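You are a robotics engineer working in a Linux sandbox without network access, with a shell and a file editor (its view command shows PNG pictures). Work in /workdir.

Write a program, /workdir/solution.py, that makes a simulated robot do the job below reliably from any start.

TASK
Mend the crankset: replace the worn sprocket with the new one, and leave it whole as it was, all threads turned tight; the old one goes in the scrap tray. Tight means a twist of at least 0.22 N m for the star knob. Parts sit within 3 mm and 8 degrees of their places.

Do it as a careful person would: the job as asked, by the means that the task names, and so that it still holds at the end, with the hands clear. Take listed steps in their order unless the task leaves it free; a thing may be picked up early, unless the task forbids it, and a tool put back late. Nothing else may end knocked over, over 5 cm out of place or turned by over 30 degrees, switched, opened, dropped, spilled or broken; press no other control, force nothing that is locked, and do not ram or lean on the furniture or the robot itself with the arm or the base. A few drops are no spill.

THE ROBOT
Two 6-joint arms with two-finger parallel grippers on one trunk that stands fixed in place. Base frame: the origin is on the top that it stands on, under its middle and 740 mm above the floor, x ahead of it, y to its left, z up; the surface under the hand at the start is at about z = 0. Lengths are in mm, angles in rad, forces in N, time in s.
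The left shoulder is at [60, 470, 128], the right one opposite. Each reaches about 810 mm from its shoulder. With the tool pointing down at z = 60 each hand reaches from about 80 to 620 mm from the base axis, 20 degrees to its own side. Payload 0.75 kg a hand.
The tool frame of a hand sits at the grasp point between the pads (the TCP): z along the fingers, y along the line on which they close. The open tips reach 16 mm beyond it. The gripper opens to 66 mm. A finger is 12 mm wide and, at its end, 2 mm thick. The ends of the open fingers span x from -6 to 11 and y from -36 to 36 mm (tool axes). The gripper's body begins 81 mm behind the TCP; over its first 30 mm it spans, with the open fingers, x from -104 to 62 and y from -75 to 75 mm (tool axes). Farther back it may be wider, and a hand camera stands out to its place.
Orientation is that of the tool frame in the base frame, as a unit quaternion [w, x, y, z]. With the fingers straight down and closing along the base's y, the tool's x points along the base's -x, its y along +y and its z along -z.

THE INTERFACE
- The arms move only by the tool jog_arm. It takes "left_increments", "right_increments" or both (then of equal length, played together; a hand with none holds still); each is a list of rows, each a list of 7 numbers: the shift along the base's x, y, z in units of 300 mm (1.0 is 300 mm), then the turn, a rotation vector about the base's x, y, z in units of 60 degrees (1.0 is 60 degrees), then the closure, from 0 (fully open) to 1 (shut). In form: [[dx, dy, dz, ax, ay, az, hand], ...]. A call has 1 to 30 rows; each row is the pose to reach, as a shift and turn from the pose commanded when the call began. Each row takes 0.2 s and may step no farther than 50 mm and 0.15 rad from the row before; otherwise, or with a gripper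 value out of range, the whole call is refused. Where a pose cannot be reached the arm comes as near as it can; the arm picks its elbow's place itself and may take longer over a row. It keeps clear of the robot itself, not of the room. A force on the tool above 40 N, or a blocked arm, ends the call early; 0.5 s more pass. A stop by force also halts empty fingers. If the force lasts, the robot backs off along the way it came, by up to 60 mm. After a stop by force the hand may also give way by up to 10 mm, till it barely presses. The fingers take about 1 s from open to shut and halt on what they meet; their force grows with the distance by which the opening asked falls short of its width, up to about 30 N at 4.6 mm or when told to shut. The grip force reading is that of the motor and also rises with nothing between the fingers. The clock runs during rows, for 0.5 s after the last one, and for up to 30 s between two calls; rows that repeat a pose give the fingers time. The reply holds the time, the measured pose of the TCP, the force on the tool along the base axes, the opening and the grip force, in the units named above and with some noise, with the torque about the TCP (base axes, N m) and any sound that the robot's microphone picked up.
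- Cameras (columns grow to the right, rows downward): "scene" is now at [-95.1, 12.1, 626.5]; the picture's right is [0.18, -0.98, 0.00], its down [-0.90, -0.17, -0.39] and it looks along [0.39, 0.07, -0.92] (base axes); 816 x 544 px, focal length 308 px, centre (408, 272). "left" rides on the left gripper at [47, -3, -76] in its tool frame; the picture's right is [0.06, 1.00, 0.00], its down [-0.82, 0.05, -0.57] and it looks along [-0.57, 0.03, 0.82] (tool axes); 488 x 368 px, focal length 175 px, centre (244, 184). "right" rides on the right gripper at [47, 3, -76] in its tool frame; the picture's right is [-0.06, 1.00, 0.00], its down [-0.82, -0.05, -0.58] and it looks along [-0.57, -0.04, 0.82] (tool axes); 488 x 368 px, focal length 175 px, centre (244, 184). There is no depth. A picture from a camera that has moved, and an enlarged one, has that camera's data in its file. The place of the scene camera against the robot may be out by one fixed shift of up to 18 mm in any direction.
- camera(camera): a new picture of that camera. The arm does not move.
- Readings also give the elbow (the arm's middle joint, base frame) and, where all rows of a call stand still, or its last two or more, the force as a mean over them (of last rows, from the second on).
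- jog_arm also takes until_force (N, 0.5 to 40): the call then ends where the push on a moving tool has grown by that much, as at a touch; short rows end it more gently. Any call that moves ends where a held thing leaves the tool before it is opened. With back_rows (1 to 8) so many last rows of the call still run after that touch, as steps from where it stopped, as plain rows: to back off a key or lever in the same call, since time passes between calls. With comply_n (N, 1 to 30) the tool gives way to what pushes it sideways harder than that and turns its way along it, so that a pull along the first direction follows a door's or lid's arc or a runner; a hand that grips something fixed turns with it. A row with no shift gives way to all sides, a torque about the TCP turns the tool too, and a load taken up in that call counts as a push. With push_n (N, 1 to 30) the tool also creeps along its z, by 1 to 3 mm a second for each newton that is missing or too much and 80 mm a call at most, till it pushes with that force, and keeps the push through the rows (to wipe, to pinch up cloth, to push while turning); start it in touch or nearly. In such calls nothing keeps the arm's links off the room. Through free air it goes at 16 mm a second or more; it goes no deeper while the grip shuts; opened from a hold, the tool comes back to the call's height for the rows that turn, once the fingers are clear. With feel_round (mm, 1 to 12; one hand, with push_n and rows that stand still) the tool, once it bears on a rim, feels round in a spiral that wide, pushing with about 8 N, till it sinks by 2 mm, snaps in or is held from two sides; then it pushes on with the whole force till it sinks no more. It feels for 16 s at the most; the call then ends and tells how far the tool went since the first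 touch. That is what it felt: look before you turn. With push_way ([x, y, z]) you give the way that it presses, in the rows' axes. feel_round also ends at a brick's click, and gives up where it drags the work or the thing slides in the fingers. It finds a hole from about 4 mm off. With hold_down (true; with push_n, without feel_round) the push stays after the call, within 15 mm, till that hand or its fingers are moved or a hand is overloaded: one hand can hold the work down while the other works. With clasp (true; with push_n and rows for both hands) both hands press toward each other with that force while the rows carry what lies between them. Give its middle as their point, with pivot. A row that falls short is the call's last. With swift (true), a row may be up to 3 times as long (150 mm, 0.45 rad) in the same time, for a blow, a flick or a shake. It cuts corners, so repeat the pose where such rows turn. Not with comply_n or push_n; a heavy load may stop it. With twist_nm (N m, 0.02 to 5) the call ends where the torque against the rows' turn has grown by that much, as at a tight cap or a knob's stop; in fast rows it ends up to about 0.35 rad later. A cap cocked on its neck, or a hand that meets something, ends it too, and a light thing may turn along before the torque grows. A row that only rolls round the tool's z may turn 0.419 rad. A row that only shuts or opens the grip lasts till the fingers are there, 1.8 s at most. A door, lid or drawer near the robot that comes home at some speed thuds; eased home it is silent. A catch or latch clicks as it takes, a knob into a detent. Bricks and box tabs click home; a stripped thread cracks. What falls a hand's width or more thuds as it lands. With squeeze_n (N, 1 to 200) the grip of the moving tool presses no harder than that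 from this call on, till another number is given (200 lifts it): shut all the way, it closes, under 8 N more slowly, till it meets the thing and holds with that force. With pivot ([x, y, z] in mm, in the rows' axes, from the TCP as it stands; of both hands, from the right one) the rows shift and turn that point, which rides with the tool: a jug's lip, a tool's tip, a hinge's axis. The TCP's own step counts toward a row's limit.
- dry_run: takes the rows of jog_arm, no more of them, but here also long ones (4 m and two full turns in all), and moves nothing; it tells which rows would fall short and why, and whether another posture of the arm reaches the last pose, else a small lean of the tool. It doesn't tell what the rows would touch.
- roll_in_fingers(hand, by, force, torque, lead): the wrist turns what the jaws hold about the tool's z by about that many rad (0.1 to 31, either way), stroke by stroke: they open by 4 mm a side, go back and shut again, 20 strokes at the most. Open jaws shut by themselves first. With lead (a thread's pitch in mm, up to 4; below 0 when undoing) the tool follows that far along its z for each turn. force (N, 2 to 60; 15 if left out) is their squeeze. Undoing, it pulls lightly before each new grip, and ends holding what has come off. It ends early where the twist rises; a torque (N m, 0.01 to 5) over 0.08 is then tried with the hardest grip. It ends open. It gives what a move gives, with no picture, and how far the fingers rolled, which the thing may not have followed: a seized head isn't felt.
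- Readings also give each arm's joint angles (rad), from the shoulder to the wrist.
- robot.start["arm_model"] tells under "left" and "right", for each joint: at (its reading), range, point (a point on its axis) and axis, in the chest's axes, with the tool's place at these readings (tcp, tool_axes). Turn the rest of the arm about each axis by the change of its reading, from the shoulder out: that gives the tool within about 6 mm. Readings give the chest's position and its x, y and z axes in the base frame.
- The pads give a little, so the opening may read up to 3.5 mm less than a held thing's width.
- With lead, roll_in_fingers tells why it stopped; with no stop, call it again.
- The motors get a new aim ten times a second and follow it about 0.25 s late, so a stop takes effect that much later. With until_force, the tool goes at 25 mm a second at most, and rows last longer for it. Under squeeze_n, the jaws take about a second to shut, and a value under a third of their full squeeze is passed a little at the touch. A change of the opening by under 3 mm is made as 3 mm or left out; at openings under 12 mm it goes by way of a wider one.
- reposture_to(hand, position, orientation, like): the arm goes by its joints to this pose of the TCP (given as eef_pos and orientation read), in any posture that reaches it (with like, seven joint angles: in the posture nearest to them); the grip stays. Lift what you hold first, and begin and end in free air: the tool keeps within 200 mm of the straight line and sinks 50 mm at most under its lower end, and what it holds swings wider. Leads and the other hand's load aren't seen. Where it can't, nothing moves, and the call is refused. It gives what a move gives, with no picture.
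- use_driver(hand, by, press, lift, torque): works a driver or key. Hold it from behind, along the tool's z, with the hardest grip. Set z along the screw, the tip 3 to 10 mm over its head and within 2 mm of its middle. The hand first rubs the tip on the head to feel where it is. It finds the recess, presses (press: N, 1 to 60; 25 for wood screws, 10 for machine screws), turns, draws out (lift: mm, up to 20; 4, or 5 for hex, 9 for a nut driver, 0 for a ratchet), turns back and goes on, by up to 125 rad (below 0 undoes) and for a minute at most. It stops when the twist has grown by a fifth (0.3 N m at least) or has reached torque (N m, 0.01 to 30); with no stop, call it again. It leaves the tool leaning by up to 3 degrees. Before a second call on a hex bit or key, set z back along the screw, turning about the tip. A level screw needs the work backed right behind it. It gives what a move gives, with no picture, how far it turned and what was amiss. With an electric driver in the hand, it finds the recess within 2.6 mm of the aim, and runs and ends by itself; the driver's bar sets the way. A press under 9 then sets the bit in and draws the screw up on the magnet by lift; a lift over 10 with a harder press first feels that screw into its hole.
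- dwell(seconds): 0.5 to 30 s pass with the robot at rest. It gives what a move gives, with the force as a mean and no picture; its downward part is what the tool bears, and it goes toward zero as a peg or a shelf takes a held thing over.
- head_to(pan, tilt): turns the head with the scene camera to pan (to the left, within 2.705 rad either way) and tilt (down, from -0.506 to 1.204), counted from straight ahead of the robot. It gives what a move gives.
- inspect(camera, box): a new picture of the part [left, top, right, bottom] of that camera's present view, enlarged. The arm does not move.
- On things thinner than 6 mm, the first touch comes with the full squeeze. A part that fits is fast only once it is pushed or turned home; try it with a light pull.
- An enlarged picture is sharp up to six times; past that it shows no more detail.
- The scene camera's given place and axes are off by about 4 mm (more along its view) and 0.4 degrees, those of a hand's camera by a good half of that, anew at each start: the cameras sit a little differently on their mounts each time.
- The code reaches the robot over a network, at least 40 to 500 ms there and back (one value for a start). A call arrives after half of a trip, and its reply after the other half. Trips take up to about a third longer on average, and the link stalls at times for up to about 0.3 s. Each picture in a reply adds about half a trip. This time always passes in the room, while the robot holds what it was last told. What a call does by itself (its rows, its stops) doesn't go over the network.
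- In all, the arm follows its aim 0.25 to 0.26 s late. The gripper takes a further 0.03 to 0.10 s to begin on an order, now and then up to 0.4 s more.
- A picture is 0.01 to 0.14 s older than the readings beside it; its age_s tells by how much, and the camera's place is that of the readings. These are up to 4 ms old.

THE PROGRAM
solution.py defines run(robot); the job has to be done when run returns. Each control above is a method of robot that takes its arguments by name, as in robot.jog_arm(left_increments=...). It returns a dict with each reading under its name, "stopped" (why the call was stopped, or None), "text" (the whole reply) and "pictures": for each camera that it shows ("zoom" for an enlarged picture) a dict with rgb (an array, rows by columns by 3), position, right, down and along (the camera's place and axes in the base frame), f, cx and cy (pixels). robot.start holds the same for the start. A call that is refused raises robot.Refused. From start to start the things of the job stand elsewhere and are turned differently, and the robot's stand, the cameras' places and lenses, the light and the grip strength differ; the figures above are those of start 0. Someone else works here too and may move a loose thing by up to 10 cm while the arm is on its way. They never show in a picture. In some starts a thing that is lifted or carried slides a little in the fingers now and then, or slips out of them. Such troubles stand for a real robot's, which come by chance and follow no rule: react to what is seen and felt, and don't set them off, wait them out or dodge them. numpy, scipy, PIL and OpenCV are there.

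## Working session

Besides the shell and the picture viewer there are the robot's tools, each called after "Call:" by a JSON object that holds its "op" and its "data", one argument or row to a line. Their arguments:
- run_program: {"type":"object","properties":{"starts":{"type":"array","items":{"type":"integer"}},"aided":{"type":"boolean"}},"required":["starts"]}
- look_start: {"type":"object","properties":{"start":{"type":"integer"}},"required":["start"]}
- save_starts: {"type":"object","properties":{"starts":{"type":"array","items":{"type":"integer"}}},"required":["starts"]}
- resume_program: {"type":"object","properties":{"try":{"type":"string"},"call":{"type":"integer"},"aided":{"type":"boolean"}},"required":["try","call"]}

Start 0 reads:
time_s: 0.0
left_eef_pos: [300.3, 470.2, 325.5]
left_orientation: [-0.004, 0.0, 1.0, -0.001]
left_wrist_force: [0.0, 0.6, 0.1]
left_wrist_torque: [0.0, 0.02, 0.02]
left_finger_gap: 66.0
left_finger_force: 0.1
left_joint angles: [-0.002, -0.337, 0.0, 1.587, 0.002, 1.899, -0.003]
left_elbow: [17.1, 470.0, 431.0]
right_eef_pos: [300.7, -409.8, 323.2]
right_orientation: [-0.004, 0.0, 1.0, -0.001]
right_wrist_force: [0.7, -0.3, 0.7]
right_wrist_torque: [0.01, 0.03, -0.03]
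right_finger_gap: 66.0
right_finger_force: 0.2
right_joint angles: [0.244, -0.314, 0.0, 1.576, 0.0, 1.888, 0.244]
right_elbow: [24.9, -479.0, 432.2]
chest position: [-0.1, 0.1, 128.1]
chest axes: [[1.0, 0.0004, 0.0], [-0.0004, 1.0, 0.0], [0.0, 0.0, 1.0]]
head pan, tilt: [0.185, 1.166]
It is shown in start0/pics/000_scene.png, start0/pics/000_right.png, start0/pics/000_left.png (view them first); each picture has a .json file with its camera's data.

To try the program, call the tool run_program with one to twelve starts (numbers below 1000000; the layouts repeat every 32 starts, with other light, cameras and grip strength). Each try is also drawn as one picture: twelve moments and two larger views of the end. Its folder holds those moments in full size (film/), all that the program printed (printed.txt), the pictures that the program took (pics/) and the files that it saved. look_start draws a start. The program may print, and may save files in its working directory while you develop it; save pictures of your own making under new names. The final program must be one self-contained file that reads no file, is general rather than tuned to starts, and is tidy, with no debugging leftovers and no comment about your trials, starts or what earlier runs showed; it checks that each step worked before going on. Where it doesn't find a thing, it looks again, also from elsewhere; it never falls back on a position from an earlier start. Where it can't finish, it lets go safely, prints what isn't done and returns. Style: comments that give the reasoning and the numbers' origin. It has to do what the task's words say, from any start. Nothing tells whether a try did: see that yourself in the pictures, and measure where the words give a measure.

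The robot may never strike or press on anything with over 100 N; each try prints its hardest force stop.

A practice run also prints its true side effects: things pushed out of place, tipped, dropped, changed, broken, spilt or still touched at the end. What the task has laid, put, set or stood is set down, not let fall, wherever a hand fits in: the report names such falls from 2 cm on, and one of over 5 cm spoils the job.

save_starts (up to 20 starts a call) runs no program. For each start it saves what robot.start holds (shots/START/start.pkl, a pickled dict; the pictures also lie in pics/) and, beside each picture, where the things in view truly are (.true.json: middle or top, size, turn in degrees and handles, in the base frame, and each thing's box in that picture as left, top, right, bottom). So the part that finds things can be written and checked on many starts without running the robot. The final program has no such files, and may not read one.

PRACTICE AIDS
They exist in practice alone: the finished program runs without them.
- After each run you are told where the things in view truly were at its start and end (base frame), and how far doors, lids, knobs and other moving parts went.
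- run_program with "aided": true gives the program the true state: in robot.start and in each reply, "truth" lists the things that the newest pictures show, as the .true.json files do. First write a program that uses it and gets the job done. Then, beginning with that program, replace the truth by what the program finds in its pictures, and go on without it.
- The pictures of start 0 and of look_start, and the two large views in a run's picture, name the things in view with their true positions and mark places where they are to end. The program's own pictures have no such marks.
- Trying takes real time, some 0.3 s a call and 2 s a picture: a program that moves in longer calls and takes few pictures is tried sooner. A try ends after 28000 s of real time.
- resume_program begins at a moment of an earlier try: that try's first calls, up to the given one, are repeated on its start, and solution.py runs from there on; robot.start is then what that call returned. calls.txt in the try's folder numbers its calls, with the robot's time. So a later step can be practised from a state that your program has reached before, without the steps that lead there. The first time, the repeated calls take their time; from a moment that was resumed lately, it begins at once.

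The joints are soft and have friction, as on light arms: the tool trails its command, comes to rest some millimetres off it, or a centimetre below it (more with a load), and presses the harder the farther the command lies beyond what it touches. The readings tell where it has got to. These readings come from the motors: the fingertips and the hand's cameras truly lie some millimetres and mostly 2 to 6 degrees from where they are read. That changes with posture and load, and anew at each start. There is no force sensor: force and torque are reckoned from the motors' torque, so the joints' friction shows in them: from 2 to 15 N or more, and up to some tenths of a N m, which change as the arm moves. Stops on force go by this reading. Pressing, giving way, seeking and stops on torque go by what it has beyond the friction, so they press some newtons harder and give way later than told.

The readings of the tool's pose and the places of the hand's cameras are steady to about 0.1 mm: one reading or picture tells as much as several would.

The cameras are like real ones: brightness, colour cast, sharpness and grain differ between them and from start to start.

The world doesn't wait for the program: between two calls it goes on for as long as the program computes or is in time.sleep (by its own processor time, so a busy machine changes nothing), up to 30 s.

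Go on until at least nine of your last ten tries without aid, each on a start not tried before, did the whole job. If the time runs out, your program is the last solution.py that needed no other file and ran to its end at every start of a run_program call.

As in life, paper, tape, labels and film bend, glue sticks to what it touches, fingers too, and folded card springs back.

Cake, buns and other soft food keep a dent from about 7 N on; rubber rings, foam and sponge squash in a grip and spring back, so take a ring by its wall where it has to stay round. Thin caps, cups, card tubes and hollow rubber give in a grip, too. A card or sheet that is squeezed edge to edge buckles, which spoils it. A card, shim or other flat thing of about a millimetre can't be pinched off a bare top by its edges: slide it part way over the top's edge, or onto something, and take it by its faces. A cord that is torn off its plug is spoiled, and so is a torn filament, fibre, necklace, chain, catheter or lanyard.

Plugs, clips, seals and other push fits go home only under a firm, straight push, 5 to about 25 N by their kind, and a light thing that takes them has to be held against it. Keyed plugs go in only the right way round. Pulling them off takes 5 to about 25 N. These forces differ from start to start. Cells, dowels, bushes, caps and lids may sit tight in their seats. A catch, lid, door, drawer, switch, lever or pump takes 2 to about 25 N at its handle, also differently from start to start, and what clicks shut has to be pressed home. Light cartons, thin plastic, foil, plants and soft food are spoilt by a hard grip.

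```bash
cd /workdir; ls -laR . | head -50; cat start0/pics/*.json; nproc; free -g; python3 -c "import cv2, scipy, numpy; print(cv2.__version__, scipy.__version__, numpy.__version__)"
```

```text
.:
total 16
drwxr-xr-x  4 agent agent 4096 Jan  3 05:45 .
drwxr-xr-x 22 root  root  4096 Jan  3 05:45 ..
drwxr-xr-x  2 agent agent 4096 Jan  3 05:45 pics
drwxr-xr-x  3 agent agent 4096 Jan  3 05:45 start0

./pics:
total 8
drwxr-xr-x 2 agent agent 4096 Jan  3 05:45 .
drwxr-xr-x 4 agent agent 4096 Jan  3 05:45 ..

./start0:
total 12
drwxr-xr-x 3 agent agent 4096 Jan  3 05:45 .
drwxr-xr-x 4 agent agent 4096 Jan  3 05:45 ..
drwxr-xr-x 2 agent agent 4096 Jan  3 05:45 pics

./start0/pics:
total 956
drwxr-xr-x 2 agent agent   4096 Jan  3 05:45 .
drwxr-xr-x 3 agent agent   4096 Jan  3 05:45 ..
-rw-r--r-- 1 agent agent    195 Jan  1  1970 000_left.json
-rw-r--r-- 1 agent agent 192541 Jan  1  1970 000_left.png
-rw-r--r-- 1 agent agent    196 Jan  1  1970 000_right.json
-rw-r--r-- 1 agent agent 188624 Jan  1  1970 000_right.png
-rw-r--r-- 1 agent agent    194 Jan  1  1970 000_scene.json
-rw-r--r-- 1 agent agent 565314 Jan  1  1970 000_scene.png
{"position": [252.7, 468.2, 400.9], "right": [-0.0598, 0.9982, -0.0003], "down": [0.8215, 0.0494, 0.5682], "along": [0.5671, 0.0337, -0.823], "f": 174.8, "cx": 244.0, "cy": 184.0, "age_s": 0.116}{"position": [255.0, -406.5, 400.3], "right": [0.06, 0.9982, -0.0018], "down": [0.8218, -0.0484, 0.5678], "along": [0.5666, -0.0356, -0.8232], "f": 174.8, "cx": 244.0, "cy": 184.0, "age_s": 0.114}{"position": [-95.1, 12.1, 626.5], "right": [0.1846, -0.9828, 0.0], "down": [-0.9035, -0.1697, -0.3936], "along": [0.3868, 0.0727, -0.9193], "f": 308.4, "cx": 408.0, "cy": 272.0, "age_s": 0.086}2
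               total        used        free      shared  buff/cache   available
Mem:               3           0           3           0           0           3
Swap:              0           0           0
4.12.0 1.16.1 2.3.5
```

View /workdir/start0/pics/000_scene.png

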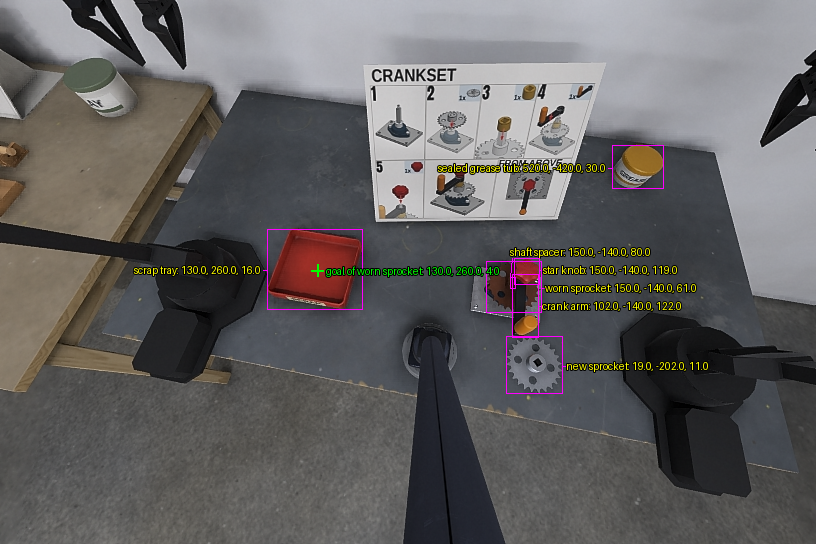

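View /workdir/start0/pics/000_right.png

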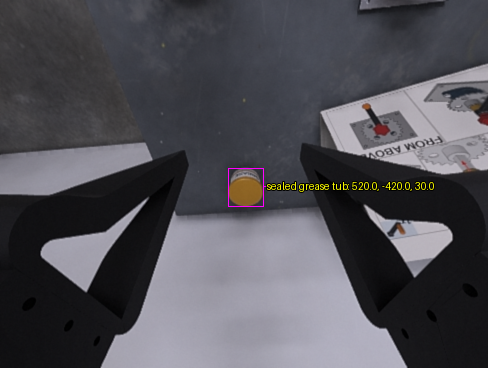

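View /workdir/start0/pics/000_left.png

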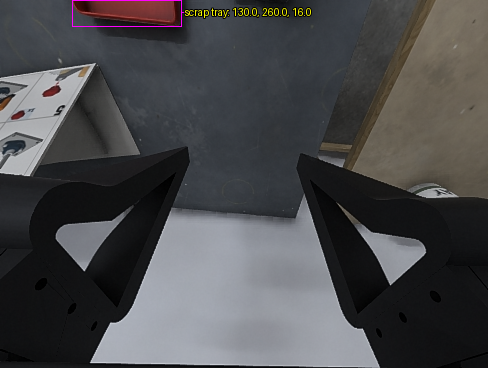

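Call:
{"op": "save_starts", "data": {
  "starts": [0,1,2,3,4,5,6,7,8,9,10,11,12,13,14,15,16,17,18,19]
}}

```text
shots/0: start.pkl, pics/000_scene.true.json, pics/000_right.true.json, pics/000_left.true.json
shots/1: start.pkl, pics/000_scene.true.json, pics/000_right.true.json, pics/000_left.true.json
shots/2: start.pkl, pics/000_scene.true.json, pics/000_right.true.json, pics/000_left.true.json
shots/3: start.pkl, pics/000_scene.true.json, pics/000_right.true.json, pics/000_left.true.json
shots/4: start.pkl, pics/000_scene.true.json, pics/000_right.true.json, pics/000_left.true.json
shots/5: start.pkl, pics/000_scene.true.json, pics/000_right.true.json, pics/000_left.true.json
shots/6: start.pkl, pics/000_scene.true.json, pics/000_right.true.json, pics/000_left.true.json
shots/7: start.pkl, pics/000_scene.true.json, pics/000_right.true.json, pics/000_left.true.json
shots/8: start.pkl, pics/000_scene.true.json, pics/000_right.true.json, pics/000_left.true.json
shots/9: start.pkl, pics/000_scene.true.json, pics/000_right.true.json, pics/000_left.true.json
shots/10: start.pkl, pics/000_scene.true.json, pics/000_right.true.json, pics/000_left.true.json
shots/11: start.pkl, pics/000_scene.true.json, pics/000_right.true.json, pics/000_left.true.json
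shots/12: start.pkl, pics/000_scene.true.json, pics/000_right.true.json, pics/000_left.true.json
shots/13: start.pkl, pics/000_scene.true.json, pics/000_right.true.json, pics/000_left.true.json
shots/14: start.pkl, pics/000_scene.true.json, pics/000_right.true.json, pics/000_left.true.json
shots/15: start.pkl, pics/000_scene.true.json, pics/000_right.true.json, pics/000_left.true.json
shots/16: start.pkl, pics/000_scene.true.json, pics/000_right.true.json, pics/000_left.true.json
shots/17: start.pkl, pics/000_scene.true.json, pics/000_right.true.json, pics/000_left.true.json
shots/18: start.pkl, pics/000_scene.true.json, pics/000_right.true.json, pics/000_left.true.json
shots/19: start.pkl, pics/000_scene.true.json, pics/000_right.true.json, pics/000_left.true.json
```

Call:
{"op": "look_start", "data": {
  "start": 1
}}

```text
time_s: 0.0
left_eef_pos: [319.6, 484.8, 326.4]
left_orientation: [-0.005, -0.002, 1.0, 0.001]
left_wrist_force: [0.6, 0.2, 0.5]
left_wrist_torque: [0.01, -0.04, 0.03]
left_finger_gap: 65.9
left_finger_force: 0.1
left_joint angles: [-0.056, -0.271, 0.0, 1.527, -0.002, 1.897, -0.054]
left_elbow: [37.0, 469.0, 433.0]
right_eef_pos: [299.9, -469.6, 325.6]
right_orientation: [-0.004, -0.002, 1.0, 0.001]
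right_wrist_force: [1.0, -0.4, 1.1]
right_wrist_torque: [0.03, 0.0, -0.01]
right_finger_gap: 65.9
right_finger_force: 0.1
right_joint angles: [0.0, -0.337, 0.0, 1.588, 0.002, 1.901, -0.003]
right_elbow: [17.3, -470.0, 430.9]
chest position: [-0.3, 0.1, 128.1]
chest axes: [[1.0, 0.0, 0.0], [0.0, 1.0, 0.0], [0.0, 0.0, 1.0]]
head pan, tilt: [0.115, 1.121]
pictures: runs/002_start1/pics/000_scene.png, runs/002_start1/pics/000_right.png, runs/002_start1/pics/000_left.png
```

Call:
{"op": "save_starts", "data": {
  "starts": [20,21,22,23,24,25,26,27,28,29,30,31,32,33,34,35,64,65,66,67]
}}

```text
shots/20: start.pkl, pics/000_scene.true.json, pics/000_right.true.json, pics/000_left.true.json
shots/21: start.pkl, pics/000_scene.true.json, pics/000_right.true.json, pics/000_left.true.json
shots/22: start.pkl, pics/000_scene.true.json, pics/000_right.true.json, pics/000_left.true.json
shots/23: start.pkl, pics/000_scene.true.json, pics/000_right.true.json, pics/000_left.true.json
shots/24: start.pkl, pics/000_scene.true.json, pics/000_right.true.json, pics/000_left.true.json
shots/25: start.pkl, pics/000_scene.true.json, pics/000_right.true.json, pics/000_left.true.json
shots/26: start.pkl, pics/000_scene.true.json, pics/000_right.true.json, pics/000_left.true.json
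shots/27: start.pkl, pics/000_scene.true.json, pics/000_right.true.json, pics/000_left.true.json
shots/28: start.pkl, pics/000_scene.true.json, pics/000_right.true.json, pics/000_left.true.json
shots/29: start.pkl, pics/000_scene.true.json, pics/000_right.true.json, pics/000_left.true.json
shots/30: start.pkl, pics/000_scene.true.json, pics/000_right.true.json, pics/000_left.true.json
shots/31: start.pkl, pics/000_scene.true.json, pics/000_right.true.json, pics/000_left.true.json
shots/32: start.pkl, pics/000_scene.true.json, pics/000_right.true.json, pics/000_left.true.json
shots/33: start.pkl, pics/000_scene.true.json, pics/000_right.true.json, pics/000_left.true.json
shots/34: start.pkl, pics/000_scene.true.json, pics/000_right.true.json, pics/000_left.true.json
shots/35: start.pkl, pics/000_scene.true.json, pics/000_right.true.json, pics/000_left.true.json
shots/64: start.pkl, pics/000_scene.true.json, pics/000_right.true.json, pics/000_left.true.json
shots/65: start.pkl, pics/000_scene.true.json, pics/000_right.true.json, pics/000_left.true.json
shots/66: start.pkl, pics/000_scene.true.json, pics/000_right.true.json, pics/000_left.true.json
shots/67: start.pkl, pics/000_scene.true.json, pics/000_right.true.json, pics/000_left.true.json
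```

```bash
cd /workdir; cat shots/0/pics/000_scene.true.json; echo; ls shots/0/pics; python3 -c "
import pickle
d=pickle.load(open('shots/0/start.pkl','rb'))
for k,v in d.items():
    if k!='pictures': print(k,':',v)
for k,v in d['pictures'].items():
    print(k,{a:(b if a!='rgb' else (b.shape,b.dtype)) for a,b in v.items()})
"
```

```text
{"time_s": 0.0, "things": [{"name": "new sprocket", "centre": [19.0, -202.0, 11.0], "size": [102.0, 102.0, 21.0], "yaw": -49.0, "tilt": 0, "foot_top_z": [0.0, 21.0], "box": [506, 336, 562, 393]}, {"name": "shaft spacer", "centre": [150.0, -140.0, 80.0], "size": [26.0, 26.0, 18.0], "yaw": -90.0, "tilt": 0, "foot_top_z": [71.0, 89.0], "box": [510, 277, 515, 288]}, {"name": "crank arm", "centre": [102.0, -140.0, 122.0], "size": [124.0, 28.0, 66.0], "yaw": -180.0, "tilt": 0, "foot_top_z": [89.0, 155.0], "box": [512, 274, 538, 337]}, {"name": "star knob", "centre": [150.0, -140.0, 119.0], "size": [42.0, 42.0, 28.0], "yaw": -90.0, "tilt": 0, "foot_top_z": [105.0, 133.0], "box": [514, 258, 539, 284]}, {"name": "worn sprocket", "centre": [150.0, -140.0, 61.0], "size": [102.0, 102.0, 21.0], "yaw": -90.0, "tilt": 0, "foot_top_z": [50.0, 71.0], "box": [486, 261, 541, 312]}, {"name": "scrap tray", "top": [130.0, 260.0, 4.0], "size": [150.0, 140.0], "yaw": -90.0}, {"name": "sealed grease tub", "centre": [520.0, -420.0, 30.0], "size": [86.0, 86.0, 60.0], "yaw": -103.0, "tilt": 0, "foot_top_z": [0.0, 60.0], "box": [612, 145, 663, 188]}, {"name": "scrap tray", "centre": [130.0, 260.0, 16.0], "size": [160.0, 150.0, 32.0], "yaw": -90.0, "tilt": 0, "foot_top_z": [0.0, 32.0], "box": [267, 229, 362, 309]}]}
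000_left.json
000_left.png
000_left.true.json
000_right.json
000_right.png
000_right.true.json
000_scene.json
000_scene.png
000_scene.true.json
stopped : None
text : time_s: 0.0
left_eef_pos: [300.3, 470.2, 325.5]
left_orientation: [-0.004, 0.0, 1.0, -0.001]
left_wrist_force: [0.0, 0.6, 0.1]
left_wrist_torque: [0.0, 0.02, 0.02]
left_finger_gap: 66.0
left_finger_force: 0.1
left_joint angles: [-0.002, -0.337, 0.0, 1.587, 0.002, 1.899, -0.003]
left_elbow: [17.1, 470.0, 431.0]
right_eef_pos: [300.7, -409.8, 323.2]
right_orientation: [-0.004, 0.0, 1.0, -0.001]
right_wrist_force: [0.7, -0.3, 0.7]
right_wrist_torque: [0.01, 0.03, -0.03]
right_finger_gap: 66.0
right_finger_force: 0.2
right_joint angles: [0.244, -0.314, 0.0, 1.576, 0.0, 1.888, 0.244]
right_elbow: [24.9, -479.0, 432.2]
chest position: [-0.1, 0.1, 128.1]
chest axes: [[1.0, 0.0004, 0.0], [-0.0004, 1.0, 0.0], [0.0, 0.0, 1.0]]
head pan, tilt: [0.185, 1.166]
time_s : 0.0
left_eef_pos : [300.3, 470.2, 325.5]
left_orientation : [-0.004, 0.0, 1.0, -0.001]
left_wrist_force : [0.0, 0.6, 0.1]
left_wrist_torque : [0.0, 0.02, 0.02]
left_finger_gap : 66.0
left_finger_force : 0.1
left_joint angles : [-0.002, -0.337, 0.0, 1.587, 0.002, 1.899, -0.003]
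left_elbow : [17.1, 470.0, 431.0]
right_eef_pos : [300.7, -409.8, 323.2]
right_orientation : [-0.004, 0.0, 1.0, -0.001]
right_wrist_force : [0.7, -0.3, 0.7]
right_wrist_torque : [0.01, 0.03, -0.03]
right_finger_gap : 66.0
right_finger_force : 0.2
right_joint angles : [0.244, -0.314, 0.0, 1.576, 0.0, 1.888, 0.244]
right_elbow : [24.9, -479.0, 432.2]
chest position : [-0.1, 0.1, 128.1]
chest axes : [[1.0, 0.0004, 0.0], [-0.0004, 1.0, 0.0], [0.0, 0.0, 1.0]]
head pan, tilt : [0.185, 1.166]
arm_model : {'left': {'at': [-0.00227, -0.33632, 0.00017, 1.58685, 0.00157, 1.89944, -0.00314], 'range': [[-3.05433, 3.05433], [-1.81514, 1.22173], [0.0, 0.0], [0.03491, 3.10669], [-3.05433, 3.05433], [-1.8326, 2.19911], [-3.05433, 3.05433]], 'point': [[60.0, 470.0, -48.0], [60.0, 470.0, 0.0], [60.0, 470.0, 0.0], [17.2, 469.9, 302.9], [207.0, 470.3, 365.8], [301.9, 470.5, 397.3], [301.0, 470.4, 292.6]], 'axis': [[0.0, 0.0, -1.0], [-0.0022, 1.0, 0.0], [0.0, 0.0, 0.0], [-0.0022, 1.0, 0.0], [-0.9491, -0.0021, -0.3148], [-0.0017, 1.0, -0.0015], [0.0084, 0.0015, 1.0]], 'slides': [False, False, False, False, False, False, False], 'tcp': [300.3, 470.2, 197.6], 'tool_axes': [[-1.0, 0.0006, 0.0076], [0.0006, 1.0, -0.0015], [-0.0077, -0.0015, -1.0]]}, 'right': {'at': [0.24435, -0.31398, 0.0, 1.57603, -0.00017, 1.8888, 0.2447], 'range': [[-3.05433, 3.05433], [-1.81514, 1.22173], [0.0, 0.0], [0.03491, 3.10669], [-3.05433, 3.05433], [-1.8326, 2.19911], [-3.05433, 3.05433]], 'point': [[60.0, -470.0, -48.0], [60.0, -470.0, 0.0], [60.0, -470.0, 0.0], [25.0, -478.7, 303.8], [209.9, -432.6, 364.5], [302.4, -409.6, 394.9], [301.4, -409.8, 290.2]], 'axis': [[0.0, 0.0, 1.0], [-0.242, 0.9703, 0.0], [0.0, 0.0, 0.0], [-0.242, 0.9703, 0.0], [0.9244, 0.2306, 0.3039], [-0.242, 0.9703, -0.0001], [-0.0089, -0.0023, -1.0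]], 'slides': [False, False, False, False, False, False, False], 'tcp': [300.7, -410.0, 195.2], 'tool_axes': [[-1.0, 0.001, 0.0081], [0.001, 1.0, -0.0023], [-0.0081, -0.0023, -1.0]]}}
scene {'position': array([-95.1,  12.1, 626.5]), 'right': array([ 0.1846, -0.9828,  0.    ]), 'down': array([-0.9035, -0.1697, -0.3936]), 'along': array([ 0.3868,  0.0727, -0.9193]), 'f': 308.4, 'cx': 408.0, 'cy': 272.0, 'age_s': 0.086, 'rgb': ((544, 816, 3), dtype('uint8'))}
right {'position': array([ 255. , -406.5,  400.3]), 'right': array([ 0.06  ,  0.9982, -0.0018]), 'down': array([ 0.8218, -0.0484,  0.5678]), 'along': array([ 0.5666, -0.0356, -0.8232]), 'f': 174.8, 'cx': 244.0, 'cy': 184.0, 'age_s': 0.114, 'rgb': ((368, 488, 3), dtype('uint8'))}
left {'position': array([252.7, 468.2, 400.9]), 'right': array([-5.980e-02,  9.982e-01, -3.000e-04]), 'down': array([0.8215, 0.0494, 0.5682]), 'along': array([ 0.5671,  0.0337, -0.823 ]), 'f': 174.8, 'cx': 244.0, 'cy': 184.0, 'age_s': 0.116, 'rgb': ((368, 488, 3), dtype('uint8'))}
```

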